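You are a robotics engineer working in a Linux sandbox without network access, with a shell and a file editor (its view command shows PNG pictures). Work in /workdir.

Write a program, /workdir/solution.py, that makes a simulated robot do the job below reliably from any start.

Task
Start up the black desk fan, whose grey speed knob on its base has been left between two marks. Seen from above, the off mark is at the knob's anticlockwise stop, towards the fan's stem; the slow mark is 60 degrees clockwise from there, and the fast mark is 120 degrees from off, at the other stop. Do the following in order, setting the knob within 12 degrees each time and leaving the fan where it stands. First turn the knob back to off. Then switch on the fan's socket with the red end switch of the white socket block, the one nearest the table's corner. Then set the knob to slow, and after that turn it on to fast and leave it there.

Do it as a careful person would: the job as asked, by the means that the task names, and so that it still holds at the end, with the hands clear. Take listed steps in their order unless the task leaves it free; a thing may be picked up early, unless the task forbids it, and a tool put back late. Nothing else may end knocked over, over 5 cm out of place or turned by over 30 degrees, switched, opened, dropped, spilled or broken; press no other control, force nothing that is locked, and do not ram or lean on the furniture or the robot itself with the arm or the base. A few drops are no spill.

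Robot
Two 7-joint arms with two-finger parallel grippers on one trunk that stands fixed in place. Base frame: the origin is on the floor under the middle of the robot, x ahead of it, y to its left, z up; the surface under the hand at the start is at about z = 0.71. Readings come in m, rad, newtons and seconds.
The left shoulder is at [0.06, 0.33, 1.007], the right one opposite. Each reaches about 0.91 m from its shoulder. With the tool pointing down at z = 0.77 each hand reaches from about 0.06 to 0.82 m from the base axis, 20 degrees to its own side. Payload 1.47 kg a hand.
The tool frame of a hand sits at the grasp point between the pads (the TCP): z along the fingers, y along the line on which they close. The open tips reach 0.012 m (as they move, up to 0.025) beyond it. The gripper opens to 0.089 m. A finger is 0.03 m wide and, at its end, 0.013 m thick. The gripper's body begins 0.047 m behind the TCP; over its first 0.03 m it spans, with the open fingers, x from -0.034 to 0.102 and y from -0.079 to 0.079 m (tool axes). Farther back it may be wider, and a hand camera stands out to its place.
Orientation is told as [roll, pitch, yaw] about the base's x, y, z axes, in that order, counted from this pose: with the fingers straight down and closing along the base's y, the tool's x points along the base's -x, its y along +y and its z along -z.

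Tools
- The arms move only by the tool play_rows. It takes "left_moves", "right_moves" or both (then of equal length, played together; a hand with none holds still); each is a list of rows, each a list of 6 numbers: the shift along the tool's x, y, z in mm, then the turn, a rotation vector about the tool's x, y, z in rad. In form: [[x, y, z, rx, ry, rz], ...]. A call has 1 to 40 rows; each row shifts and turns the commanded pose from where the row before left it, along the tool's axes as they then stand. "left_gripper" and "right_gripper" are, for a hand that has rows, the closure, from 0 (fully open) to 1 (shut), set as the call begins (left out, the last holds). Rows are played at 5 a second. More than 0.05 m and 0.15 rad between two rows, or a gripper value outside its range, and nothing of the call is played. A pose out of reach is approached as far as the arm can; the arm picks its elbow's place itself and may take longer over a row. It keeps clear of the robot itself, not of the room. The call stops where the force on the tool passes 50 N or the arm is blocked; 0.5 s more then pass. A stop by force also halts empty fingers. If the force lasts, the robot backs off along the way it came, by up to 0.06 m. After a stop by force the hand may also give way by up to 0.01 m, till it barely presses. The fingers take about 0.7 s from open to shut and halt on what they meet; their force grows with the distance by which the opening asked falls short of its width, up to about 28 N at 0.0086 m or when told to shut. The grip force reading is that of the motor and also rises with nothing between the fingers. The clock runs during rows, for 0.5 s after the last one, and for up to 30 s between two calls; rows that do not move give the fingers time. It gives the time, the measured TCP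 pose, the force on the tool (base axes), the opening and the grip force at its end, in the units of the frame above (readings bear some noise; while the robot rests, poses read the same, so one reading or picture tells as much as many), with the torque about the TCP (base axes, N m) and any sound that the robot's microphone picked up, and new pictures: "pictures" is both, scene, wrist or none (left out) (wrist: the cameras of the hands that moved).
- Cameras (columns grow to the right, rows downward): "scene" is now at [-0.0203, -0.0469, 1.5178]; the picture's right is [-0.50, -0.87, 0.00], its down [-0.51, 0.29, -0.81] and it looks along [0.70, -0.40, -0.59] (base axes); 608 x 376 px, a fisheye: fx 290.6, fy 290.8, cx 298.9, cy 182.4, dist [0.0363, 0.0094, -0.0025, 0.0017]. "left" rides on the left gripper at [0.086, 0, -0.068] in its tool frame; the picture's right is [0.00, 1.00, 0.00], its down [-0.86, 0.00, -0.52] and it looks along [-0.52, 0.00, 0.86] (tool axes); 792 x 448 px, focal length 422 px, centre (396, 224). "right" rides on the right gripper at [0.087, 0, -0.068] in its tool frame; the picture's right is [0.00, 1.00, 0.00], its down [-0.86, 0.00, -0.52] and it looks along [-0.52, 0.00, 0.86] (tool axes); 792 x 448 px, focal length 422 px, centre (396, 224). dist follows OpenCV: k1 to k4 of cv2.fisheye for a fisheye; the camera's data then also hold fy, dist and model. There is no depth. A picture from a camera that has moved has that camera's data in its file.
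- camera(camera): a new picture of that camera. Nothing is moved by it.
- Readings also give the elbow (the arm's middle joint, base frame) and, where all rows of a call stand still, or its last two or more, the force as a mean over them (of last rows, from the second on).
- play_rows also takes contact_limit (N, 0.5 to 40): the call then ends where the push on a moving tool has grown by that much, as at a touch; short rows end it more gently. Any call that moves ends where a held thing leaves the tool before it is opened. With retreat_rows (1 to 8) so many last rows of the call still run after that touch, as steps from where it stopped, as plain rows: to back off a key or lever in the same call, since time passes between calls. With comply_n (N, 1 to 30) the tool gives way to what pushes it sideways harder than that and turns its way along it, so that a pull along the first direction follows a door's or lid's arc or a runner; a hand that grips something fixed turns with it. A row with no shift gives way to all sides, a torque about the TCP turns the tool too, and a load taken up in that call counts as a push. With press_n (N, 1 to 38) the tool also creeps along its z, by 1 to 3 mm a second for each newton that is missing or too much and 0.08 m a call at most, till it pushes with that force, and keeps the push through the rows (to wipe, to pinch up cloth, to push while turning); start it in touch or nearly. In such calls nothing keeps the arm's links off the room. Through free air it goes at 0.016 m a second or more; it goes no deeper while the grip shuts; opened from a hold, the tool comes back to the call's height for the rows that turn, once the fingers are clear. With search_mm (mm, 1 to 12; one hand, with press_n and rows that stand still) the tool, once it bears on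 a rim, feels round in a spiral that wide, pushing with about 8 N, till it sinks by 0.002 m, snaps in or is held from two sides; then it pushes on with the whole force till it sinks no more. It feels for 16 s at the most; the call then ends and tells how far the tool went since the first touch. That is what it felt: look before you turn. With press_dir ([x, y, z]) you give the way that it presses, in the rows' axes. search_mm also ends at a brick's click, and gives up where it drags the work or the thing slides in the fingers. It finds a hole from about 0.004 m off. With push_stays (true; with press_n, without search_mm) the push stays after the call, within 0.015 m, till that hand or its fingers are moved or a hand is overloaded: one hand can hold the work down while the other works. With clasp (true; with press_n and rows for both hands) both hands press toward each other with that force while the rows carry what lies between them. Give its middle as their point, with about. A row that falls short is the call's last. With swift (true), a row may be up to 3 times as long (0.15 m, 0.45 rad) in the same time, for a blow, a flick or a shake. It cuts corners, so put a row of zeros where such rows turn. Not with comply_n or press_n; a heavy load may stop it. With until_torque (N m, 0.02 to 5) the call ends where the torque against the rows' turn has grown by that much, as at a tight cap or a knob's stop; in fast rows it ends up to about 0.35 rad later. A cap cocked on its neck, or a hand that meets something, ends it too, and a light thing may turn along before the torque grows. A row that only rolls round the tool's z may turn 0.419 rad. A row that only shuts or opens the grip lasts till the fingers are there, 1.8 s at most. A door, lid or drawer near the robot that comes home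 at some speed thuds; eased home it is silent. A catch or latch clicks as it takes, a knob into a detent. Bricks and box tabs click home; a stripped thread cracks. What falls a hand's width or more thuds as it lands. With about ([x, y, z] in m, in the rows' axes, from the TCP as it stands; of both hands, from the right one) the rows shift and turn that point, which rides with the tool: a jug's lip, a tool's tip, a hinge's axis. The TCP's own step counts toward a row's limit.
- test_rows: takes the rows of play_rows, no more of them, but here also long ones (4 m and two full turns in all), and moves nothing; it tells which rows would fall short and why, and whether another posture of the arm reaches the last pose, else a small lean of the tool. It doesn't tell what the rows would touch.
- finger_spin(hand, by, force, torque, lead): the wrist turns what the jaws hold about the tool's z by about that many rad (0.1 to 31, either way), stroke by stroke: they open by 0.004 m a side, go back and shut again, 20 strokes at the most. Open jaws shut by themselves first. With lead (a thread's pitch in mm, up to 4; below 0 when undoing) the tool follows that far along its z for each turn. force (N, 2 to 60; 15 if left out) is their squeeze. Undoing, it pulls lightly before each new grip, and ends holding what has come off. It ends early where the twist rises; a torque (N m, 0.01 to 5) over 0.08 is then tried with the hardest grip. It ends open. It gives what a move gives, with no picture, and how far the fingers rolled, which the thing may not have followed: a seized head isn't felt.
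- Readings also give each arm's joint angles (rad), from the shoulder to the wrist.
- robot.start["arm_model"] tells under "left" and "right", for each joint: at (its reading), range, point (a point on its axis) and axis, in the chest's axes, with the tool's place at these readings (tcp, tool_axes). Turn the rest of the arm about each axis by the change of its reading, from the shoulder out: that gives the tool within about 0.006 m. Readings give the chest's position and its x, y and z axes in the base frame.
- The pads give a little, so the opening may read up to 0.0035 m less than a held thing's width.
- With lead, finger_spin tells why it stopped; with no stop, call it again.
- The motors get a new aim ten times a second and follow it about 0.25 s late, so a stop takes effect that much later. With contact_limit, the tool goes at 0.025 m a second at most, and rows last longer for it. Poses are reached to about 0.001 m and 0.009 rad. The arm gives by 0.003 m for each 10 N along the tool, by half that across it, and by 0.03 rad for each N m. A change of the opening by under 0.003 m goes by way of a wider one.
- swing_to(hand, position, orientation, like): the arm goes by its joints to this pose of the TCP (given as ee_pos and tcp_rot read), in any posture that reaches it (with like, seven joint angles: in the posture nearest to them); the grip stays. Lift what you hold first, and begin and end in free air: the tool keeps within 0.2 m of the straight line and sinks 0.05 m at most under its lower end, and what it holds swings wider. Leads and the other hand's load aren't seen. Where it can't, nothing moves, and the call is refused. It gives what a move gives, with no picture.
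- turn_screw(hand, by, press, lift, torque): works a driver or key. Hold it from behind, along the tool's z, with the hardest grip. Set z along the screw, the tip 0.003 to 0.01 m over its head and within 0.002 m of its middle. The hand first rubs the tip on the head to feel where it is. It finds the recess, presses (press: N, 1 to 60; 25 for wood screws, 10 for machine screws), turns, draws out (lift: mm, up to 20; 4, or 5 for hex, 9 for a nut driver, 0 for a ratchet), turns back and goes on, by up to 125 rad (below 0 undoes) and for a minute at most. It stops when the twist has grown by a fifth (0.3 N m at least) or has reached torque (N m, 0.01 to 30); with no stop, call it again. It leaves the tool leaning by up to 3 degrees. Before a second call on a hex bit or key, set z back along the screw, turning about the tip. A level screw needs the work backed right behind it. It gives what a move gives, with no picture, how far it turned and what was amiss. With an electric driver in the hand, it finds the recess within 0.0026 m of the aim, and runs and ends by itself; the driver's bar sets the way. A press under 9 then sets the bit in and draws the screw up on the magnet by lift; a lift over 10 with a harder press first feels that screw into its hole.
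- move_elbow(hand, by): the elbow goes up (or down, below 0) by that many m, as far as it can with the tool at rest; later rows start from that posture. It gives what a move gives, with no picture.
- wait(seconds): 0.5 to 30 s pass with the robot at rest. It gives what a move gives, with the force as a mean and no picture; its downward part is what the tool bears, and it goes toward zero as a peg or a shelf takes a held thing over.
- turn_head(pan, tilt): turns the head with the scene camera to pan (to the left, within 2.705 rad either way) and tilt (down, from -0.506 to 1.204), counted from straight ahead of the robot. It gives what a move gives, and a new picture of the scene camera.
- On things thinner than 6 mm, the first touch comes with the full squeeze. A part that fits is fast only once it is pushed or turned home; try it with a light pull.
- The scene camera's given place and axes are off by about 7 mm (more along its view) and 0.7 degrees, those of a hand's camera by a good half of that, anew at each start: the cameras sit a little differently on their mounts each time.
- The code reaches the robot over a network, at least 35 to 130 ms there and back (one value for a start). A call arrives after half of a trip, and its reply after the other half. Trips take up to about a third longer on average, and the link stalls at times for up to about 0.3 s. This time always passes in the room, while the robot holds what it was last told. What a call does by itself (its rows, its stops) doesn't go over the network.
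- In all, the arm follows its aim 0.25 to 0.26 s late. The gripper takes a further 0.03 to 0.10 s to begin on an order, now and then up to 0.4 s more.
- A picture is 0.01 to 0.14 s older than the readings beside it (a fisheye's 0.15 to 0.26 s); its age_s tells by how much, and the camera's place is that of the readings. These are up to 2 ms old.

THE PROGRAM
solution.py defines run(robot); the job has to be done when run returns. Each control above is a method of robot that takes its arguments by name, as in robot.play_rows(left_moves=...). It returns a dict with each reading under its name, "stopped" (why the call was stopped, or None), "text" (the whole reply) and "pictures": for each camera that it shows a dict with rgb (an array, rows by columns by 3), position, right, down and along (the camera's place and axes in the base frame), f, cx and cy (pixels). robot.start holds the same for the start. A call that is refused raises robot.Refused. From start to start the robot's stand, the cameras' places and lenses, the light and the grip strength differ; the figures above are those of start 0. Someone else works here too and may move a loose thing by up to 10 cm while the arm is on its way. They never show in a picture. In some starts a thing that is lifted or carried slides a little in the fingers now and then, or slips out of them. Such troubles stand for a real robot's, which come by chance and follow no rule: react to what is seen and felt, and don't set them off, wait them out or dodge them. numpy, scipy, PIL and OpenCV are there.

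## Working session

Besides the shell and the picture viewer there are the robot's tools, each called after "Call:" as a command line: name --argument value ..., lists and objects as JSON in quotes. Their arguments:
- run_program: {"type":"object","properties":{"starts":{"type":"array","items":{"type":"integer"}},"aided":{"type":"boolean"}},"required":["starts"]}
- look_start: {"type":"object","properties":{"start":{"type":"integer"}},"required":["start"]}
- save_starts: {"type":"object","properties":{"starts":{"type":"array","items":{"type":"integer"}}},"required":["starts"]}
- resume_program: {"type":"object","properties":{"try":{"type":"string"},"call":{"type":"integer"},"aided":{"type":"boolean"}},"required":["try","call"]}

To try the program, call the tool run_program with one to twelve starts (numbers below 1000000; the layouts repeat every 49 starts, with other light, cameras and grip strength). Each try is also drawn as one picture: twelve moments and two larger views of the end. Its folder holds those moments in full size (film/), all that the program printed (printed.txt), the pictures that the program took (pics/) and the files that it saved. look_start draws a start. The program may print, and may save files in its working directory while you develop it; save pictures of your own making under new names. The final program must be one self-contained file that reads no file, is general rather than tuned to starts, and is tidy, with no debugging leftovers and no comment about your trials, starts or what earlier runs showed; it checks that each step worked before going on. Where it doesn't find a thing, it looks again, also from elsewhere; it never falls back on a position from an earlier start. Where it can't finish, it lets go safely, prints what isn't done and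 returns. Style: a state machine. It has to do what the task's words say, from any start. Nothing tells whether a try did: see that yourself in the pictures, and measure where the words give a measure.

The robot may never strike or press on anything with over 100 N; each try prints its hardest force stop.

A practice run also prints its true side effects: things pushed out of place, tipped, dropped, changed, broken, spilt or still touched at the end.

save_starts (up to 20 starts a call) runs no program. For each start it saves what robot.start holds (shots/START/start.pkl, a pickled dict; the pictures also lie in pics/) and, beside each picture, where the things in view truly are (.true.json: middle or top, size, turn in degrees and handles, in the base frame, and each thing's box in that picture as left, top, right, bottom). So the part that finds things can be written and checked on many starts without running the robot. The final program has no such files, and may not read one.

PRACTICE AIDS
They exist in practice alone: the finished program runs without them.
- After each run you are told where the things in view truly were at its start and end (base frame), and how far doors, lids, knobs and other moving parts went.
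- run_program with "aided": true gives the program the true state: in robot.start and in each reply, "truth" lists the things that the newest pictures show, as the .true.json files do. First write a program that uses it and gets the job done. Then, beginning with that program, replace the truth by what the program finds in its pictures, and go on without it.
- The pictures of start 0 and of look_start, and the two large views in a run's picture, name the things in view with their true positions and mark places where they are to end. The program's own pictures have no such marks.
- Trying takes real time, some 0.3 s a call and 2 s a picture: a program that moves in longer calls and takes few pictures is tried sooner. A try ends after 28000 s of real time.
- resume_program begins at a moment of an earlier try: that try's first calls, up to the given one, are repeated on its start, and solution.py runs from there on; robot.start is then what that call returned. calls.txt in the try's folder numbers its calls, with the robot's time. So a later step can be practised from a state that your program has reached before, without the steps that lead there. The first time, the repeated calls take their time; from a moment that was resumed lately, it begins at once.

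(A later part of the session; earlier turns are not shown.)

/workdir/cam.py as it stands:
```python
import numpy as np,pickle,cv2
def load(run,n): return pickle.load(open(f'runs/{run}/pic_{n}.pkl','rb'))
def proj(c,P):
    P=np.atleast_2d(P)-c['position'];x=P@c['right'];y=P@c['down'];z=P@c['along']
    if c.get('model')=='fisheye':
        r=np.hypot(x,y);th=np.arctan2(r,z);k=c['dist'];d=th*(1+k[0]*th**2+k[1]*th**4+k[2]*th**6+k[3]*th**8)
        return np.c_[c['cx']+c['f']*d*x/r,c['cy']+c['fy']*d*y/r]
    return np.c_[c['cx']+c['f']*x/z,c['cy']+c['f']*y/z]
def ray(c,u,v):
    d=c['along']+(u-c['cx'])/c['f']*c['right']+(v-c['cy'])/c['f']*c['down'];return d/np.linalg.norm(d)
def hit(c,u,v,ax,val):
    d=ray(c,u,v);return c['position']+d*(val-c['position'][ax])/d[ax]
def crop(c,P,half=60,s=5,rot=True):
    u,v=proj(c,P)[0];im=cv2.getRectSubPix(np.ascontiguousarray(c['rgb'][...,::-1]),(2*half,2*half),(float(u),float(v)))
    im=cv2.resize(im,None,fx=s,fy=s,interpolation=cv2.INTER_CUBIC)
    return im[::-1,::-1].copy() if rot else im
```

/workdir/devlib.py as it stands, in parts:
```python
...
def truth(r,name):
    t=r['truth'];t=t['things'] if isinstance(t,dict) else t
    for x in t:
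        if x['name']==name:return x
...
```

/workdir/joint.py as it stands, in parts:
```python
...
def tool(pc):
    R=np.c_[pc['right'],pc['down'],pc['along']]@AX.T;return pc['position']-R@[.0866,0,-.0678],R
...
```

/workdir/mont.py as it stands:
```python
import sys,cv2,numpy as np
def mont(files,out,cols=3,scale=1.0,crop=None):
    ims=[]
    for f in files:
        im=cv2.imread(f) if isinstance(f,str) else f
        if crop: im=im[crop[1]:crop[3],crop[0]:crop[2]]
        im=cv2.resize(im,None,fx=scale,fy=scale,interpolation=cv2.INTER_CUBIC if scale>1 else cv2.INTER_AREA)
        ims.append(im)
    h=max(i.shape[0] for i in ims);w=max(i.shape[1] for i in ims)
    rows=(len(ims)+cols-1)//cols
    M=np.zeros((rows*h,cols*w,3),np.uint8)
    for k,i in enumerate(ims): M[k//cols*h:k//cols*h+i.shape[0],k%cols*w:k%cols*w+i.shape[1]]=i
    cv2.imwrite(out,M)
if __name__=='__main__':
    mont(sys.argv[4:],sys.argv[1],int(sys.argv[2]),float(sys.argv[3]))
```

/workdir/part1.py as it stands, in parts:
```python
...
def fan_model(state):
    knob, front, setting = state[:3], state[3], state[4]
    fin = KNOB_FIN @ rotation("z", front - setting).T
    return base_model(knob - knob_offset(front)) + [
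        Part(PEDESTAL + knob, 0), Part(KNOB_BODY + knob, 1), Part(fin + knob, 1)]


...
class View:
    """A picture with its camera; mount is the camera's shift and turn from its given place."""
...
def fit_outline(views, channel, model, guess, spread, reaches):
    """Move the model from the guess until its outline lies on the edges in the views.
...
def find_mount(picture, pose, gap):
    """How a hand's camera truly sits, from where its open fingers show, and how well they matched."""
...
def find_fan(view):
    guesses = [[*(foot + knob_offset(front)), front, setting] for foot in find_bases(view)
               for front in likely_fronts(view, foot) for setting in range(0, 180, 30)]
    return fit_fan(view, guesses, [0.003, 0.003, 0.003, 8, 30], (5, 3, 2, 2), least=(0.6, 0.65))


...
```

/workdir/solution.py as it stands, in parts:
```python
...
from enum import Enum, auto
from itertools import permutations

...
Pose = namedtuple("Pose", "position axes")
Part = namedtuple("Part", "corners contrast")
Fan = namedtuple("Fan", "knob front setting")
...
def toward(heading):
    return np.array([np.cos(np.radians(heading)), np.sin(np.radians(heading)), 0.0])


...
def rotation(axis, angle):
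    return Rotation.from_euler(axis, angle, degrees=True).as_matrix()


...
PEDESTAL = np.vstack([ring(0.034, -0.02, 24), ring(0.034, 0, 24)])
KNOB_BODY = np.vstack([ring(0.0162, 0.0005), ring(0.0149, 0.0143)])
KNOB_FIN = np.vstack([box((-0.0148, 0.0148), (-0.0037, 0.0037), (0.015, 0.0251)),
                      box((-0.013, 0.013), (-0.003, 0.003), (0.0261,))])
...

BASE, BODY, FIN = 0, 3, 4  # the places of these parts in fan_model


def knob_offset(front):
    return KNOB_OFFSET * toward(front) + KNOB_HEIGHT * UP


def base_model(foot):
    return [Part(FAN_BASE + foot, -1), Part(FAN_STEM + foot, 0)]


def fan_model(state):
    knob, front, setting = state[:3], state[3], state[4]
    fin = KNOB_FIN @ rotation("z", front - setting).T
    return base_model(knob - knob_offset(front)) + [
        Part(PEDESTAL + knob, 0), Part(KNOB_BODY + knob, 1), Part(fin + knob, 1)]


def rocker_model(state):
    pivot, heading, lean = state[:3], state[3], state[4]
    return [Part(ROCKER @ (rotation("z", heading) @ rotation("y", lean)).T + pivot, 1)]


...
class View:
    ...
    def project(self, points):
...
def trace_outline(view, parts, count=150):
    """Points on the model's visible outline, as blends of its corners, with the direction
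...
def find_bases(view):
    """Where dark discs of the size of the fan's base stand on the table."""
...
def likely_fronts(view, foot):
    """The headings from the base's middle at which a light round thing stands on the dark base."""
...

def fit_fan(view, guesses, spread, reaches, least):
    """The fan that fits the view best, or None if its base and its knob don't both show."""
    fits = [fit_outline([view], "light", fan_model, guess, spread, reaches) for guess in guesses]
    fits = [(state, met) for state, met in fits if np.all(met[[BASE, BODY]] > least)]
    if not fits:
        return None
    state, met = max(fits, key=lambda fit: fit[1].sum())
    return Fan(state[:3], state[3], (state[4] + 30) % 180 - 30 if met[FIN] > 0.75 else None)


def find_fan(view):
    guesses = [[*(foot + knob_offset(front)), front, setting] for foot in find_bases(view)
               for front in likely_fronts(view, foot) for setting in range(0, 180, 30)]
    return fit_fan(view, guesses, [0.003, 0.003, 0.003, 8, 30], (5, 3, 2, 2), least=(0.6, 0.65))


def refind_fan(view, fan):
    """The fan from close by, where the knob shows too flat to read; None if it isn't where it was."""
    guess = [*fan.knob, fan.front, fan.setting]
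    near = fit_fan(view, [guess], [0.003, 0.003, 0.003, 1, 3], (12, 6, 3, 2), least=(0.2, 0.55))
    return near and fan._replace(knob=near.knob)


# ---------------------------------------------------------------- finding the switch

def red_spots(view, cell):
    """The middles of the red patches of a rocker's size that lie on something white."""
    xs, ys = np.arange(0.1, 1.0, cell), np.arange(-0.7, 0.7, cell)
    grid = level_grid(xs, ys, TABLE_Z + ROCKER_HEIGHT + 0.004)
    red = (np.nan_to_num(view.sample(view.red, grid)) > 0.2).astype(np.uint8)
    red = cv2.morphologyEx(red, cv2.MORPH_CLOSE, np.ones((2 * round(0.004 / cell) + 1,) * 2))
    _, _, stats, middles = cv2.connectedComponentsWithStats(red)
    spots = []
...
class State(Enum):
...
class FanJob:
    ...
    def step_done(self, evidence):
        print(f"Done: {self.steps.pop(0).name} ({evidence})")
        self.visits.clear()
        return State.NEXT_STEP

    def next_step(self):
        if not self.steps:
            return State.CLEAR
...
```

View /workdir/runs/011_start53/film.png

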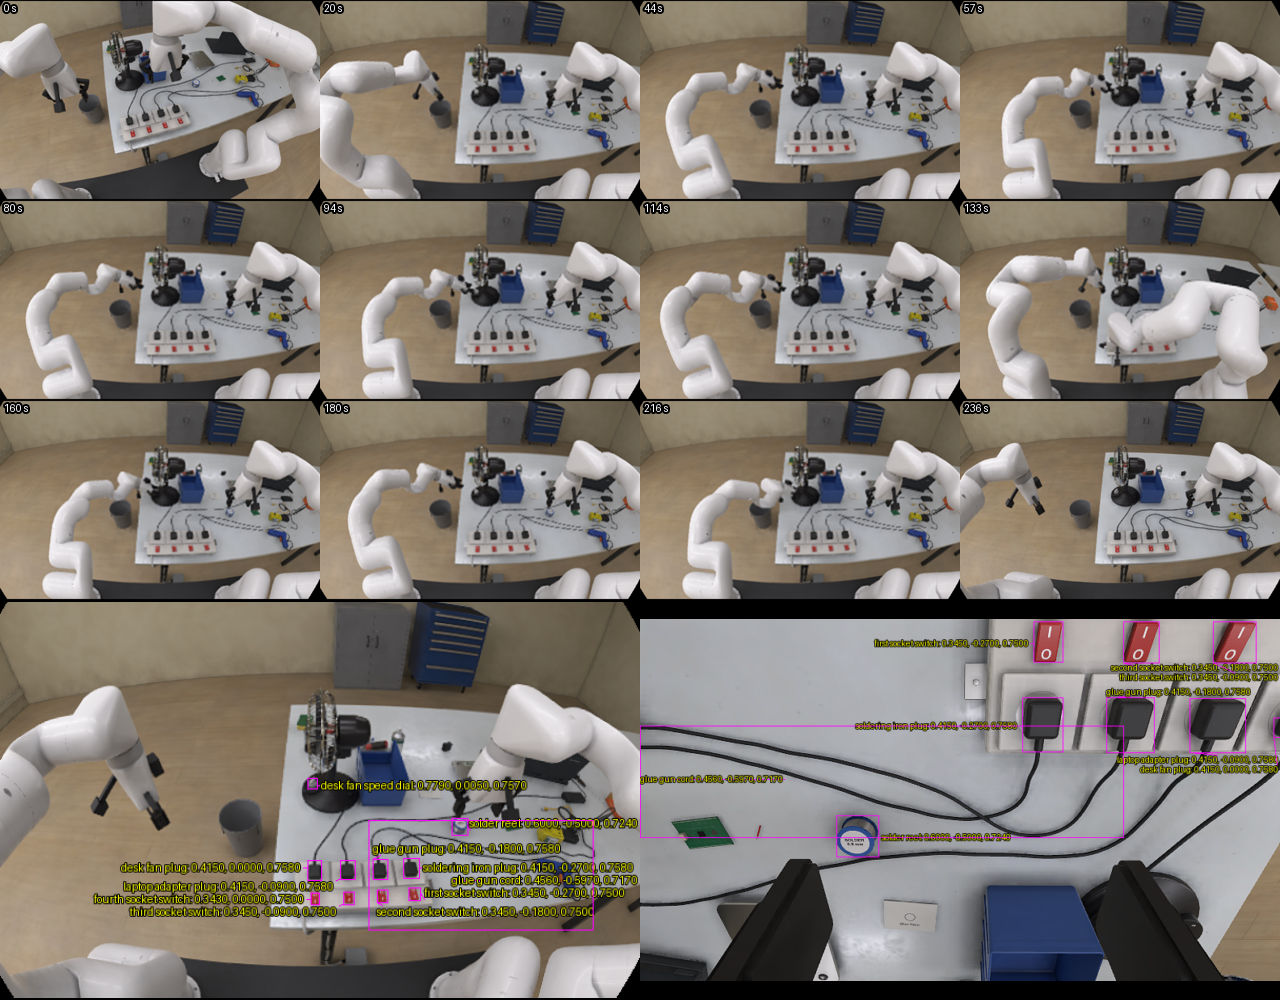

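```bash
cd /workdir && cat runs/011_start53/calls.txt | awk '{printf "%s:%s:%s ", $1,$2,substr($4,1,4)}'; ls runs/011_start53/pics | head -40
```

```text
1:2.0:play 2:3.9:play 3:5.2:turn 4:9.5:play 5:20.0:play 6:20.8:play 7:29.4:play 8:30.1:play 9:31.1:test 10:34.8:play 11:39.0:play 12:39.7:play 13:44.0:play 14:47.6:play 15:48.4:play 16:49.3:test 17:53.0:play 18:57.1:play 19:57.9:play 20:62.1:play 21:65.8:play 22:66.5:play 23:67.5:test 24:71.1:play 25:75.4:play 26:76.1:play 27:80.4:play 28:84.0:play 29:84.7:play 30:85.9:test 31:89.6:play 32:93.7:play 33:94.5:play 34:97.2:play 35:98.9:play 36:100.7:play 37:101.6:play 38:103.2:play 39:105.1:play 40:106.8:play 41:107.8:play 42:113.9:play 43:116.8:play 44:117.5:play 45:121.7:play 46:122.5:play 47:125.8:play 48:126.6:play 49:127.7:play 50:132.9:play 51:133.8:play 52:134.9:play 53:135.7:play 54:137.4:play 55:138.2:play 56:141.8:play 57:142.6:play 58:143.3:play 59:144.5:test 60:147.0:play 61:151.2:play 62:152.0:play 63:154.7:play 64:156.5:play 65:158.8:play 66:159.8:play 67:161.7:play 68:163.4:play 69:165.8:play 70:166.7:play 71:168.7:play 72:170.6:play 73:173.0:play 74:173.9:play 75:180.0:play 76:183.7:play 77:184.5:play 78:186.6:play 79:187.3:play 80:188.8:test 81:192.0:play 82:196.9:play 83:197.7:play 84:200.3:play 85:202.1:play 86:204.4:play 87:205.5:play 88:207.6:play 89:209.3:play 90:211.7:play 91:212.6:play 92:214.7:play 93:216.4:play 94:218.8:play 95:220.2:play 96:226.4:play 97:230.2:play 98:230.9:play 99:235.7:play 100:236.4:play 000_left.json
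000_left.png
000_right.json
000_right.png
000_scene.json
000_scene.png
003_scene.json
003_scene.png
007_left.json
007_left.png
010_left.json
010_left.png
015_left.json
015_left.png
019_left.json
019_left.png
025_left.json
025_left.png
029_left.json
029_left.png
034_left.json
034_left.png
038_left.json
038_left.png
044_left.json
044_left.png
058_left.json
058_left.png
061_right.json
061_right.png
063_right.json
063_right.png
069_right.json
069_right.png
071_right.json
071_right.png
075_left.json
075_left.png
080_left.json
080_left.png
```

```bash
cd /workdir && cat runs/011_start53/pics/015_left.json | head -c 900; cat > rp.py <<'E'
import json,cv2,numpy as np,sys
from solution import *
from joint import tool
from mont import mont
np.set_printoptions(precision=4,suppress=True,linewidth=200)
def pic(run,n):
    j=json.load(open(f'runs/{run}/pics/{n}.json'));im=cv2.imread(f'runs/{run}/pics/{n}.png')[...,::-1].copy()
    return j,im
def draw(v,parts,s=1):
    im=np.ascontiguousarray(v.lens['rgb'][...,::-1]);im=cv2.resize(im,None,fx=s,fy=s,interpolation=cv2.INTER_CUBIC)
    b,n,o=trace_outline(v,parts);px=b@v.project(np.vstack([p.corners for p in parts]))
    for p in px: cv2.circle(im,tuple(int(x) for x in (p+.5)*s),1,(0,255,0),-1)
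    return im
E
```

```text
{"position": [0.7321, 0.1532, 0.7818], "right": [0.9521, 0.3055, 0.0042], "down": [0.0323, -0.1143, 0.9929], "along": [0.3039, -0.9453, -0.1187], "f": 422.5, "cx": 396.0, "cy": 224.0, "age_s": 0.099}
```

```bash
cd /workdir && sed -i 's/    return j,im/    return {**{k:np.array(v) if isinstance(v,list) else v for k,v in j.items()},"rgb":im}/' rp.py && cat > t6.py <<'E'
from rp import *
R='011_start53'
p=pic(R,'007_left');m,q=find_mount(p,Pose(*tool(p)),.089);print(m*1000,q);ims=[]
for a,b in (('010','015'),('019','025'),('029','034'),('038','044')):
    f=find_fan(View(pic(R,a+'_left'),m));v=View(pic(R,b+'_left'),m)
    st,met=fit_outline([v],'light',fan_model,[*f.knob,f.front,f.setting],[.003]*3+[1,3],(12,6,3,2));print(f,st,met)
    ims.append(draw(v,fan_model(st),2)[50:650,250:1150])
mont(ims,'v/a.png',2,1.)
E
python3 t6.py
```

```text
[-2.8506 -3.0706 -1.7325  0.1631  1.6811  3.1458] 0.9439696106362773
Fan(knob=array([0.7794, 0.0045, 0.7471]), front=np.float64(90.0927885444842), setting=np.float64(29.537984218003643)) [ 0.781   0.0018  0.7465 90.0869 33.2555] [0.4968 0.     0.     0.3679 0.9688]
Fan(knob=array([0.7791, 0.0049, 0.7473]), front=np.float64(90.05646656381332), setting=np.float64(29.369585933543675)) [ 0.7809  0.0022  0.7466 90.2378 32.8762] [0.4803 0.     0.     0.3868 0.9688]
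Fan(knob=array([0.7793, 0.0043, 0.7469]), front=np.float64(90.21449825355873), setting=np.float64(29.924989973049982)) [ 0.7809  0.002   0.7465 90.0844 33.0415] [0.4998 0.     0.     0.3396 0.9588]
Fan(knob=array([0.7792, 0.0048, 0.7472]), front=np.float64(90.00638156775463), setting=np.float64(29.771452595945775)) [ 0.7795  0.006   0.7467 89.7186 29.9064] [0.6347 0.     0.     0.9813 0.9592]
```

View /workdir/v/a.png

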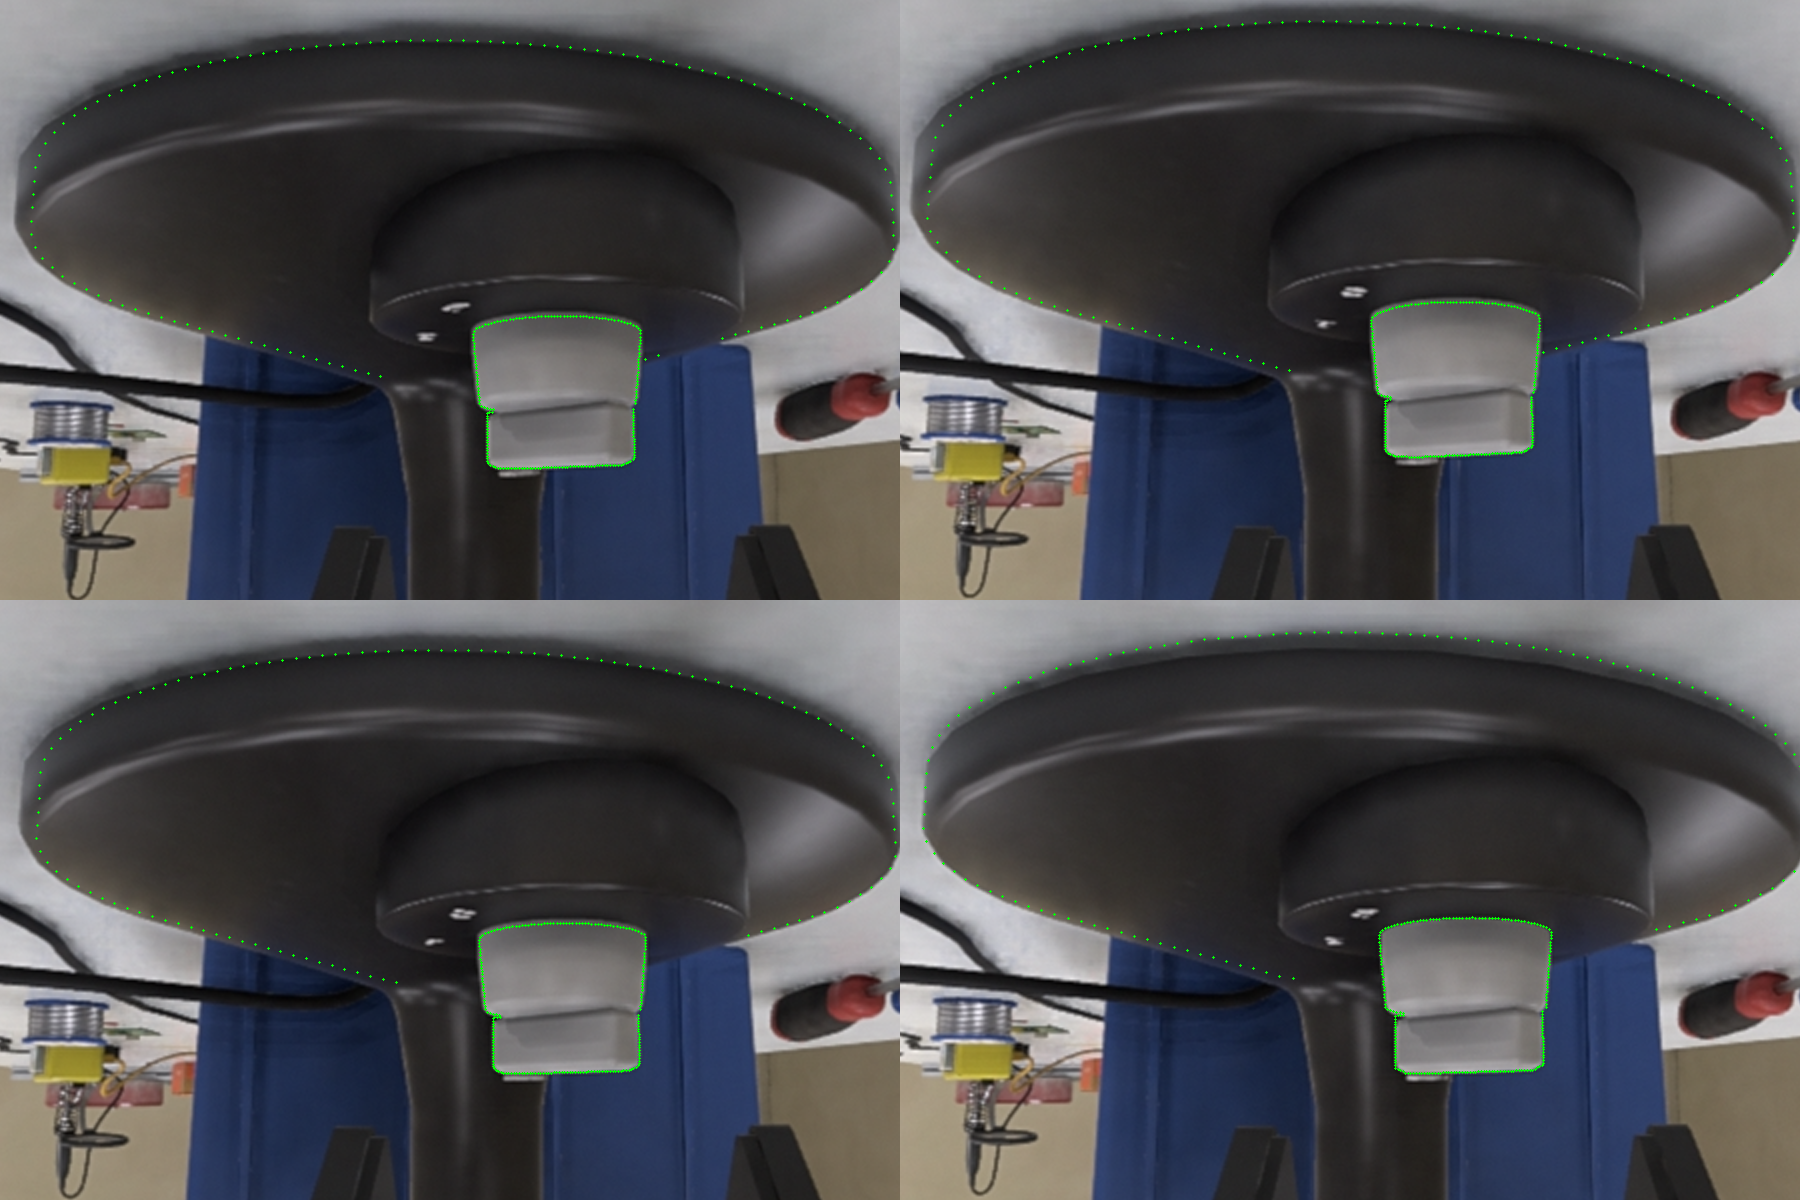

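```bash
cd /workdir && python3 - <<'E'
s=open('solution.py').read()
a=s.index("def fan_model(");b=s.index("def rocker_model(")
s=s[:a]+'''def knob_model(state):
    knob, front, setting = state[:3], state[3], state[4]
    return [Part(KNOB_BODY + knob, 1), Part(KNOB_FIN @ rotation("z", front - setting).T + knob, 1)]


def fan_model(state):
    knob, front = state[:3], state[3]
    return base_model(knob - knob_offset(front)) + [Part(PEDESTAL + knob, 0)] + knob_model(state)


'''+s[b:]
s=s.replace("BASE, BODY, FIN = 0, 3, 4  # the places of these parts in fan_model\n\n\n","")
a=s.index("def fit_fan(");b=s.index("# ---------------------------------------------------------------- finding the switch")
s=s[:a]+'''def find_fan(view):
    """The fan whose base and knob both fit the view, or None; its setting is None if the fin is unclear."""
    fits = []
    for foot in find_bases(view):
        for front, setting in product(likely_fronts(view, foot), range(0, 180, 30)):
            guess = [*(foot + knob_offset(front)), front, setting]
            state, (base, _, _, body, fin) = fit_outline([view], "light", fan_model, guess,
                                                         [0.003, 0.003, 0.003, 8, 30], (5, 3, 2, 2))
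            if base > 0.6 and body > 0.65:
                reading = (state[4] + 30) % 180 - 30 if fin > 0.75 else None
                fits.append((base + body + fin, Fan(state[:3], state[3], reading)))
    return max(fits, key=lambda fit: fit[0])[1] if fits else None


def refind_knob(view, fan):
    """The fan with its knob placed anew from close by; None if the knob isn't where it was."""
    state, met = fit_outline([view], "light", knob_model, [*fan.knob, fan.front, fan.setting],
                             [0.002, 0.002, 0.002, 0.5, 3], (12, 6, 3, 2))
    return fan._replace(knob=state[:3]) if met.min() > 0.55 else None


'''+s[b:]
s=s.replace("refind_fan(","refind_knob(").replace("import permutations","import permutations, product")
s=s.replace("""                break
        else:
            return State.NEXT_STEP
        return State.NEXT_STEP""","""                break
        return State.NEXT_STEP""")
open('solution.py','w').write(s)
E
cat > t7.py <<'E'
from rp import *
from cam import load
from devlib import truth
def show(f,v,K):
    st,met=fit_outline([v],'light',knob_model,[*f.knob,f.front,f.setting],[.002]*3+[.5,3],(12,6,3,2));print('  ',((f.knob-K)*1000).round(1),((st[:3]-K)*1000).round(1),met.round(2))
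R='011_start53'
p=pic(R,'007_left');m,q=find_mount(p,Pose(*tool(p)),.089)
for a,b in (('010','015'),('019','025'),('029','034'),('038','044')):
    show(find_fan(View(pic(R,a+'_left'),m)),View(pic(R,b+'_left'),m),np.array([.78,.0055,.746]))
for s in (0,1,2,8,16,27):
    d=load(f'010_start{s}','far');m,q=find_mount(d['pic'],tool(d['pic']),.089);print(s,q)
    for i in range(4):
        f=find_fan(View(load(f'010_start{s}',f'v{i}')['pic'],m));d=load(f'010_start{s}',f'p{i+1}');K=np.array(truth(d,'desk fan speed dial')['pivot']);K[1]=np.floor(K[1]*20)/20+.0055
        v=View(d['pic'],m);show(f,v,K)
        if i==0:
            print('   displaced',[(lambda r:r and ((r.knob-K)*1000).round(1).tolist())(refind_knob(v,f._replace(knob=f.knob+np.array(o)/1000))) for o in ((5,0,0),(-8,0,0),(0,8,0),(0,-15,0),(15,0,0),(0,30,0),(0,-40,0),(30,30,0),(-60,0,0))])
E
python3 t7.py
```

```text
   [-0.6 -1.   1.1] [-0.3  0.   0.7] [0.98 0.97]
   [-0.9 -0.6  1.3] [-0.3  0.1  0.8] [0.99 0.97]
   [-0.7 -1.2  0.9] [-0.5  0.1  0.6] [0.98 0.97]
   [-0.8 -0.7  1.2] [-0.3  0.1  0.7] [0.97 0.96]
0 0.909925686468087
   [-1.5 -0.6 -0.6] [ 0.1 -0.3  0.3] [0.99 0.98]
   displaced [[0.1, -0.4, 0.2], None, [-0.1, 0.4, 0.4], None, None, None, None, None, None]
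   [ 0.1  0.2 -1.2] [ 0.1 -0.3 -0.3] [0.94 0.96]
   [-0.3  0.  -0.3] [-0.7 -0.4 -0.2] [0.87 0.93]
   [-0.6 -0.3 -0.6] [-0.5  0.2  0.2] [1.   0.97]
1 0.9574175824175825
   [-0.  -0.4 -0.2] [-0.1 -0.5 -0. ] [1.   0.96]
   displaced [[-0.0, -0.6, -0.0], None, [-0.2, 0.2, 0.1], [0.3, -1.8, -0.3], None, None, None, None, None]
   [-0.  -0.6 -0.6] [ 0.5 -0.5 -0.3] [0.88 0.94]
   [-0.4 -0.3 -0.9] [ 0.3 -0.1  0.1] [0.86 0.91]
   [-0.3 -0.5 -0.3] [ 0.  -0.4 -0. ] [0.98 0.95]
2 0.9200219075070303
   [-0.9 -0.7  0.9] [-0.6 -0.4  0.4] [1.   0.97]
   displaced [[-0.5, -0.5, 0.4], None, [-0.7, 0.2, 0.5], [-0.2, -1.6, 0.2], None, None, None, None, None]
   [-1.4 -0.7  0. ] [-0.4 -0.2  0.2] [0.97 0.97]
   [-1.5 -0.4 -0.1] [-0.4 -0.3  0.7] [0.89 0.9 ]
   [-1.4 -1.3  0.1] [-0.5 -0.1  0.7] [0.95 0.96]
8 0.9366820995624249
   [-0.3 -0.8  0.6] [-0.3 -0.4  0.2] [1.   0.95]
   displaced [[-0.2, -0.5, 0.2], None, [-0.6, 0.1, 0.3], None, None, None, None, None, None]
   [-0.8 -0.1  0.1] [-0.1 -0.8  0.3] [0.68 0.81]
   [-0.7 -1.   0.4] [-0.5 -0.3  0.7] [0.76 0.87]
   [-0.7 -1.1 -0.1] [-0.3 -0.6  0.2] [0.78 0.84]
16 0.9587643162395412
   [ 0.2  0.3 -0.3] [-0.  -0.1  0.1] [0.98 0.96]
   displaced [[0.0, -0.2, 0.1], None, [-0.2, 0.6, 0.2], [0.4, -1.4, -0.1], None, None, None, None, None]
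   [ 0.4  0.1 -0.7] [-0.2 -0.4 -0.1] [0.89 0.97]
   [-0.2  0.4 -0.4] [-0.3  0.   0.1] [0.88 0.93]
   [-1.3 -0.9 -1.2] [-0.3 -0.3  0.5] [1.   0.95]
27 0.937379314574815
   [-0.5 -0.2 -0.4] [ 0.1 -0.9  0.3] [1.   0.96]
   displaced [[0.2, -1.0, 0.3], None, [-0.1, -0.4, 0.4], None, None, None, None, None, None]
   [-0.5 -0.7 -0.2] [-0.1 -0.9 -0.1] [0.83 0.84]
   [-0.8 -0.3 -0.5] [ 0.1 -1.   0.1] [0.84 0.81]
   [-0.5 -1.  -0.7] [ 0.4 -1.   0.6] [0.83 0.83]
```

```bash
cd /workdir && sed -i 's/if met.min() > 0.55 else None/if met.mean() > 0.55 else None/' solution.py && cat > t8.py <<'E'
from rp import *
from cam import load
from devlib import truth
rng=np.random.default_rng(0);A=[]
for s in (0,1,2,8,16,27):
    d=load(f'010_start{s}','far');m,q=find_mount(d['pic'],tool(d['pic']),.089)
    for i in range(4):
        d=load(f'010_start{s}',f'p{i+1}');t=truth(d,'desk fan speed dial');K=np.array(t['pivot']);K[1]=np.floor(K[1]*20)/20+.0055;v=View(d['pic'],m)
        for j in range(40):
            o=toward(rng.uniform(0,360))*rng.uniform(0,.1 if j%2 else .025)
            st,met=fit_outline([v],'light',knob_model,[*(K+o),90,t['now']],[.002]*3+[.5,3],(12,6,3,2));A.append((np.linalg.norm(o),np.linalg.norm(st[:3]-K),met.mean()))
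A=np.array(A);ok=A[:,2]>.55
print('accepted',ok.sum(),'worst errors mm',np.sort(A[ok,1])[-6:]*1000,'best match among wrong',np.sort(A[A[:,1]>.005,2])[-5:],'rejected small offsets',np.sort(A[~ok,0])[:5]*1000)
E
python3 t8.py
```

```text
accepted 252 worst errors mm [ 2.1176  5.9416 26.7219 26.9058 27.4012 27.9379] best match among wrong [0.5544 0.555  0.5859 0.5879 0.5951] rejected small offsets [4.7954 5.0388 5.5693 5.6625 5.8815]
```

Call:
run_program --starts '[101,102,103,104,105,106]'

```text
start 101: the program ran to its end; ended at 178 s after 82 calls; force stops 0; side effects: none; picture: runs/012_start101/film.png
truly, at the start (base frame, m): desk fan speed dial middle [0.83, 0.006, 0.757], turned to 30.0 degrees (shut 0.0, open 120.0); fourth socket switch middle [0.395, 0.0, 0.75], turned to -10.0 degrees (shut -10.0, open 10.0); glue gun plug middle [0.465, -0.18, 0.758], turned 90.0 degrees; second socket switch middle [0.395, -0.18, 0.75], turned to -10.0 degrees (shut -10.0, open 10.0); laptop adapter plug middle [0.465, -0.09, 0.758], turned 90.0 degrees; third socket switch middle [0.395, -0.09, 0.75], turned to -10.0 degrees (shut -10.0, open 10.0); soldering iron plug middle [0.465, -0.27, 0.758], turned 90.0 degrees; first socket switch middle [0.395, -0.27, 0.75], turned to -10.0 degrees (shut -10.0, open 10.0); desk fan plug middle [0.465, 0.0, 0.758], turned 90.0 degrees
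truly, at the end (base frame, m): desk fan speed dial middle [0.83, 0.006, 0.757], turned to 119.9 degrees (shut 0.0, open 120.0); fourth socket switch middle [0.393, 0.0, 0.75], turned to 10.0 degrees (shut -10.0, open 10.0); soldering iron plug middle [0.465, -0.27, 0.758], turned 90.0 degrees; first socket switch middle [0.395, -0.27, 0.75], turned to -10.0 degrees (shut -10.0, open 10.0); glue gun plug middle [0.465, -0.18, 0.758], turned 90.0 degrees; second socket switch middle [0.395, -0.18, 0.75], turned to -10.0 degrees (shut -10.0, open 10.0); laptop adapter plug middle [0.465, -0.09, 0.758], turned 90.0 degrees; third socket switch middle [0.395, -0.09, 0.75], turned to -10.0 degrees (shut -10.0, open 10.0); glue gun cord middle [0.506, -0.596, 0.717]; solder reel middle [0.65, -0.5, 0.724], turned 90.0 degrees
truly, parts that move: desk fan speed dial turns from 0 (shut) to 120 (open) degrees: 30 at the start, -0 to 119.9 on the way, 119.9 at the end; fourth socket switch turns from -10 (shut) to 10 (open) degrees: -10 at the start, -10 to 10 on the way, 10 at the end; second socket switch turns from -10 (shut) to 10 (open) degrees: -10 at the start, -10 to -10 on the way, -10 at the end; third socket switch turns from -10 (shut) to 10 (open) degrees: -10 at the start, -10 to -10 on the way, -10 at the end; first socket switch turns from -10 (shut) to 10 (open) degrees: -10 at the start, -10 to -10 on the way, -10 at the end; desk fan vanes turns from 0 (shut) to 180 (open) degrees: 0.3 at the start, 0.3 to 181270 on the way, 181270 at the end
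Done: turn the knob to off (it reads 0 degrees)
Done: switch on the fan's socket (its I end is down)
Done: set the knob to slow (it reads 60 degrees)
Done: turn the knob on to fast (it reads 118 degrees)

start 102: the program ran to its end; ended at 183 s after 79 calls; force stops 0; side effects: none; picture: runs/012_start102/film.png
truly, at the start (base frame, m): desk fan speed dial middle [0.78, 0.006, 0.757], turned to 30.0 degrees (shut 0.0, open 120.0); fourth socket switch middle [0.345, 0.0, 0.75], turned to -10.0 degrees (shut -10.0, open 10.0); glue gun plug middle [0.415, -0.18, 0.758], turned 90.0 degrees; laptop adapter plug middle [0.415, -0.09, 0.758], turned 90.0 degrees; soldering iron plug middle [0.415, -0.27, 0.758], turned 90.0 degrees; second socket switch middle [0.345, -0.18, 0.75], turned to -10.0 degrees (shut -10.0, open 10.0); third socket switch middle [0.345, -0.09, 0.75], turned to -10.0 degrees (shut -10.0, open 10.0); desk fan plug middle [0.415, 0.0, 0.758], turned 90.0 degrees; first socket switch middle [0.345, -0.27, 0.75], turned to -10.0 degrees (shut -10.0, open 10.0); desk fan cord middle [0.623, -0.08, 0.749]; desk fan vanes middle [0.78, -0.023, 0.975], turned to 0.3 degrees (shut 0.0, open 180.0); desk fan middle [0.78, -0.065, 0.909], turned 180.0 degrees
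truly, at the end (base frame, m): desk fan speed dial middle [0.78, 0.006, 0.757], turned to 120.0 degrees (shut 0.0, open 120.0); fourth socket switch middle [0.343, 0.0, 0.75], turned to 10.0 degrees (shut -10.0, open 10.0); soldering iron plug middle [0.415, -0.27, 0.758], turned 90.0 degrees; first socket switch middle [0.345, -0.27, 0.75], turned to -10.0 degrees (shut -10.0, open 10.0); glue gun plug middle [0.415, -0.18, 0.758], turned 90.0 degrees; second socket switch middle [0.345, -0.18, 0.75], turned to -10.0 degrees (shut -10.0, open 10.0); laptop adapter plug middle [0.415, -0.09, 0.758], turned 90.0 degrees; third socket switch middle [0.345, -0.09, 0.75], turned to -10.0 degrees (shut -10.0, open 10.0); solder reel middle [0.6, -0.5, 0.724], turned 90.0 degrees; glue gun cord middle [0.456, -0.596, 0.717]
truly, parts that move: desk fan speed dial turns from 0 (shut) to 120 (open) degrees: 30 at the start, 0.4 to 120 on the way, 120 at the end; fourth socket switch turns from -10 (shut) to 10 (open) degrees: -10 at the start, -10 to 10 on the way, 10 at the end; second socket switch turns from -10 (shut) to 10 (open) degrees: -10 at the start, -10 to -10 on the way, -10 at the end; third socket switch turns from -10 (shut) to 10 (open) degrees: -10 at the start, -10 to -10 on the way, -10 at the end; first socket switch turns from -10 (shut) to 10 (open) degrees: -10 at the start, -10 to -10 on the way, -10 at the end; desk fan vanes turns from 0 (shut) to 180 (open) degrees: 0.3 at the start, 0.3 to 178329 on the way, 178329 at the end
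Done: turn the knob to off (it reads 0 degrees)
Done: switch on the fan's socket (its I end is down)
Done: set the knob to slow (it reads 59 degrees)
Done: turn the knob on to fast (it reads 117 degrees)

start 103: the program ran to its end; ended at 185 s after 79 calls; force stops 0; side effects: none; picture: runs/012_start103/film.png
truly, at the start (base frame, m): desk fan speed dial middle [0.78, 0.056, 0.757], turned to 30.0 degrees (shut 0.0, open 120.0); fourth socket switch middle [0.345, 0.05, 0.75], turned to -10.0 degrees (shut -10.0, open 10.0); desk fan plug middle [0.415, 0.05, 0.758], turned 90.0 degrees; glue gun plug middle [0.415, -0.13, 0.758], turned 90.0 degrees; laptop adapter plug middle [0.415, -0.04, 0.758], turned 90.0 degrees; second socket switch middle [0.345, -0.13, 0.75], turned to -10.0 degrees (shut -10.0, open 10.0); soldering iron plug middle [0.415, -0.22, 0.758], turned 90.0 degrees; third socket switch middle [0.345, -0.04, 0.75], turned to -10.0 degrees (shut -10.0, open 10.0); first socket switch middle [0.345, -0.22, 0.75], turned to -10.0 degrees (shut -10.0, open 10.0); desk fan vanes middle [0.78, 0.027, 0.975], turned to 0.3 degrees (shut 0.0, open 180.0); desk fan cord middle [0.623, -0.03, 0.749]; desk fan middle [0.78, -0.015, 0.909], turned 180.0 degrees
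truly, at the end (base frame, m): desk fan speed dial middle [0.78, 0.056, 0.757], turned to 119.9 degrees (shut 0.0, open 120.0); fourth socket switch middle [0.343, 0.05, 0.75], turned to 10.0 degrees (shut -10.0, open 10.0); soldering iron plug middle [0.415, -0.22, 0.758], turned 90.0 degrees; first socket switch middle [0.345, -0.22, 0.75], turned to -10.0 degrees (shut -10.0, open 10.0); glue gun plug middle [0.415, -0.13, 0.758], turned 90.0 degrees; second socket switch middle [0.345, -0.13, 0.75], turned to -10.0 degrees (shut -10.0, open 10.0); glue gun cord middle [0.456, -0.546, 0.717]; solder reel middle [0.6, -0.45, 0.724], turned 90.0 degrees; desk fan plug middle [0.415, 0.05, 0.758], turned 90.0 degrees; laptop adapter plug middle [0.415, -0.04, 0.758], turned 90.0 degrees; third socket switch middle [0.345, -0.04, 0.75], turned to -10.0 degrees (shut -10.0, open 10.0); laptop adapter cord middle [0.665, -0.472, 0.717]
truly, parts that move: desk fan speed dial turns from 0 (shut) to 120 (open) degrees: 30 at the start, -0 to 119.9 on the way, 119.9 at the end; fourth socket switch turns from -10 (shut) to 10 (open) degrees: -10 at the start, -10 to 10 on the way, 10 at the end; second socket switch turns from -10 (shut) to 10 (open) degrees: -10 at the start, -10 to -10 on the way, -10 at the end; third socket switch turns from -10 (shut) to 10 (open) degrees: -10 at the start, -10 to -10 on the way, -10 at the end; first socket switch turns from -10 (shut) to 10 (open) degrees: -10 at the start, -10 to -10 on the way, -10 at the end; desk fan vanes turns from 0 (shut) to 180 (open) degrees: 0.3 at the start, 0.3 to 178661 on the way, 178661 at the end
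Done: turn the knob to off (it reads 0 degrees)
Done: switch on the fan's socket (its I end is down)
Done: set the knob to slow (it reads 60 degrees)
Done: turn the knob on to fast (it reads 118 degrees)

start 104: the program ran to its end; ended at 188 s after 79 calls; force stops 0; side effects: none; picture: runs/012_start104/film.png
truly, at the start (base frame, m): desk fan speed dial middle [0.78, -0.044, 0.757], turned to 30.0 degrees (shut 0.0, open 120.0); fourth socket switch middle [0.345, -0.05, 0.75], turned to -10.0 degrees (shut -10.0, open 10.0); laptop adapter plug middle [0.415, -0.14, 0.758], turned 90.0 degrees; glue gun plug middle [0.415, -0.23, 0.758], turned 90.0 degrees; third socket switch middle [0.345, -0.14, 0.75], turned to -10.0 degrees (shut -10.0, open 10.0); desk fan plug middle [0.415, -0.05, 0.758], turned 90.0 degrees; second socket switch middle [0.345, -0.23, 0.75], turned to -10.0 degrees (shut -10.0, open 10.0); soldering iron plug middle [0.415, -0.32, 0.758], turned 90.0 degrees; first socket switch middle [0.345, -0.32, 0.75], turned to -10.0 degrees (shut -10.0, open 10.0); desk fan cord middle [0.623, -0.13, 0.749]; desk fan vanes middle [0.78, -0.073, 0.975], turned to 0.3 degrees (shut 0.0, open 180.0)
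truly, at the end (base frame, m): desk fan speed dial middle [0.78, -0.044, 0.757], turned to 120.0 degrees (shut 0.0, open 120.0); fourth socket switch middle [0.343, -0.05, 0.75], turned to 10.0 degrees (shut -10.0, open 10.0); soldering iron plug middle [0.415, -0.32, 0.758], turned 90.0 degrees; first socket switch middle [0.345, -0.32, 0.75], turned to -10.0 degrees (shut -10.0, open 10.0); glue gun plug middle [0.415, -0.23, 0.758], turned 90.0 degrees; second socket switch middle [0.345, -0.23, 0.75], turned to -10.0 degrees (shut -10.0, open 10.0); laptop adapter plug middle [0.415, -0.14, 0.758], turned 90.0 degrees; third socket switch middle [0.345, -0.14, 0.75], turned to -10.0 degrees (shut -10.0, open 10.0); desk fan plug middle [0.415, -0.05, 0.758], turned 90.0 degrees; solder reel middle [0.6, -0.55, 0.724], turned 90.0 degrees; desk fan cord middle [0.623, -0.13, 0.749]; glue gun cord middle [0.456, -0.646, 0.717]
truly, parts that move: desk fan speed dial turns from 0 (shut) to 120 (open) degrees: 30 at the start, -0 to 120 on the way, 120 at the end; fourth socket switch turns from -10 (shut) to 10 (open) degrees: -10 at the start, -10 to 10 on the way, 10 at the end; third socket switch turns from -10 (shut) to 10 (open) degrees: -10 at the start, -10 to -10 on the way, -10 at the end; second socket switch turns from -10 (shut) to 10 (open) degrees: -10 at the start, -10 to -10 on the way, -10 at the end; first socket switch turns from -10 (shut) to 10 (open) degrees: -10 at the start, -10 to -10 on the way, -10 at the end; desk fan vanes turns from 0 (shut) to 180 (open) degrees: 0.3 at the start, 0.3 to 182080 on the way, 182080 at the end
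Done: turn the knob to off (it reads 0 degrees)
Done: switch on the fan's socket (its I end is down)
Done: set the knob to slow (it reads 59 degrees)
Done: turn the knob on to fast (it reads 117 degrees)

start 105: the program ran to its end; ended at 180 s after 79 calls; force stops 0; side effects: none; picture: runs/012_start105/film.png
truly, at the start (base frame, m): desk fan speed dial middle [0.73, 0.006, 0.757], turned to 30.0 degrees (shut 0.0, open 120.0); fourth socket switch middle [0.295, 0.0, 0.75], turned to -10.0 degrees (shut -10.0, open 10.0); glue gun plug middle [0.365, -0.18, 0.758], turned 90.0 degrees; laptop adapter plug middle [0.365, -0.09, 0.758], turned 90.0 degrees; soldering iron plug middle [0.365, -0.27, 0.758], turned 90.0 degrees; second socket switch middle [0.295, -0.18, 0.75], turned to -10.0 degrees (shut -10.0, open 10.0); desk fan plug middle [0.365, 0.0, 0.758], turned 90.0 degrees; third socket switch middle [0.295, -0.09, 0.75], turned to -10.0 degrees (shut -10.0, open 10.0); desk fan cord middle [0.573, -0.08, 0.749]; desk fan vanes middle [0.73, -0.023, 0.975], turned to 0.3 degrees (shut 0.0, open 180.0); first socket switch middle [0.295, -0.27, 0.75], turned to -10.0 degrees (shut -10.0, open 10.0); desk fan middle [0.73, -0.065, 0.909], turned 180.0 degrees; parts bin middle [0.77, -0.24, 0.772], turned 90.0 degrees
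truly, at the end (base frame, m): desk fan speed dial middle [0.73, 0.006, 0.757], turned to 120.0 degrees (shut 0.0, open 120.0); fourth socket switch middle [0.293, 0.0, 0.75], turned to 10.0 degrees (shut -10.0, open 10.0); soldering iron plug middle [0.365, -0.27, 0.758], turned 90.0 degrees; first socket switch middle [0.295, -0.27, 0.75], turned to -10.0 degrees (shut -10.0, open 10.0); glue gun plug middle [0.365, -0.18, 0.758], turned 90.0 degrees; second socket switch middle [0.295, -0.18, 0.75], turned to -10.0 degrees (shut -10.0, open 10.0); laptop adapter plug middle [0.365, -0.09, 0.758], turned 90.0 degrees; solder reel middle [0.55, -0.5, 0.724], turned 90.0 degrees; third socket switch middle [0.295, -0.09, 0.75], turned to -10.0 degrees (shut -10.0, open 10.0); glue gun cord middle [0.406, -0.596, 0.717]; laptop adapter cord middle [0.615, -0.522, 0.717]; desk fan cord middle [0.573, -0.08, 0.749]
truly, parts that move: desk fan speed dial turns from 0 (shut) to 120 (open) degrees: 30 at the start, -0 to 120 on the way, 120 at the end; fourth socket switch turns from -10 (shut) to 10 (open) degrees: -10 at the start, -10 to 10 on the way, 10 at the end; second socket switch turns from -10 (shut) to 10 (open) degrees: -10 at the start, -10 to -10 on the way, -10 at the end; third socket switch turns from -10 (shut) to 10 (open) degrees: -10 at the start, -10 to -10 on the way, -10 at the end; desk fan vanes turns from 0 (shut) to 180 (open) degrees: 0.3 at the start, 0.3 to 195569 on the way, 195569 at the end; first socket switch turns from -10 (shut) to 10 (open) degrees: -10 at the start, -10 to -10 on the way, -10 at the end
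Done: turn the knob to off (it reads 0 degrees)
Done: switch on the fan's socket (its I end is down)
Done: set the knob to slow (it reads 59 degrees)
Done: turn the knob on to fast (it reads 118 degrees)

start 106: the program ran to its end; ended at 180 s after 82 calls; force stops 0; side effects: none; picture: runs/012_start106/film.png
truly, at the start (base frame, m): desk fan speed dial middle [0.83, 0.006, 0.757], turned to 30.0 degrees (shut 0.0, open 120.0); fourth socket switch middle [0.395, 0.0, 0.75], turned to -10.0 degrees (shut -10.0, open 10.0); desk fan plug middle [0.465, 0.0, 0.758], turned 90.0 degrees; second socket switch middle [0.395, -0.18, 0.75], turned to -10.0 degrees (shut -10.0, open 10.0); glue gun plug middle [0.465, -0.18, 0.758], turned 90.0 degrees; first socket switch middle [0.395, -0.27, 0.75], turned to -10.0 degrees (shut -10.0, open 10.0); soldering iron plug middle [0.465, -0.27, 0.758], turned 90.0 degrees; third socket switch middle [0.395, -0.09, 0.75], turned to -10.0 degrees (shut -10.0, open 10.0); laptop adapter plug middle [0.465, -0.09, 0.758], turned 90.0 degrees
truly, at the end (base frame, m): desk fan speed dial middle [0.83, 0.006, 0.757], turned to 120.0 degrees (shut 0.0, open 120.0); fourth socket switch middle [0.393, 0.0, 0.75], turned to 10.0 degrees (shut -10.0, open 10.0); soldering iron plug middle [0.465, -0.27, 0.758], turned 90.0 degrees; first socket switch middle [0.395, -0.27, 0.75], turned to -10.0 degrees (shut -10.0, open 10.0); glue gun plug middle [0.465, -0.18, 0.758], turned 90.0 degrees; second socket switch middle [0.395, -0.18, 0.75], turned to -10.0 degrees (shut -10.0, open 10.0); laptop adapter plug middle [0.465, -0.09, 0.758], turned 90.0 degrees; third socket switch middle [0.395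, -0.09, 0.75], turned to -10.0 degrees (shut -10.0, open 10.0); glue gun cord middle [0.506, -0.596, 0.717]; solder reel middle [0.65, -0.5, 0.724], turned 90.0 degrees
truly, parts that move: desk fan speed dial turns from 0 (shut) to 120 (open) degrees: 30 at the start, -0 to 120 on the way, 120 at the end; fourth socket switch turns from -10 (shut) to 10 (open) degrees: -10 at the start, -10 to 10 on the way, 10 at the end; second socket switch turns from -10 (shut) to 10 (open) degrees: -10 at the start, -10 to -10 on the way, -10 at the end; first socket switch turns from -10 (shut) to 10 (open) degrees: -10 at the start, -10 to -10 on the way, -10 at the end; third socket switch turns from -10 (shut) to 10 (open) degrees: -10 at the start, -10 to -10 on the way, -10 at the end; desk fan vanes turns from 0 (shut) to 180 (open) degrees: 0.3 at the start, 0.3 to 170996 on the way, 170996 at the end
Done: turn the knob to off (it reads 0 degrees)
Done: switch on the fan's socket (its I end is down)
Done: set the knob to slow (it reads 60 degrees)
Done: turn the knob on to fast (it reads 118 degrees)
```

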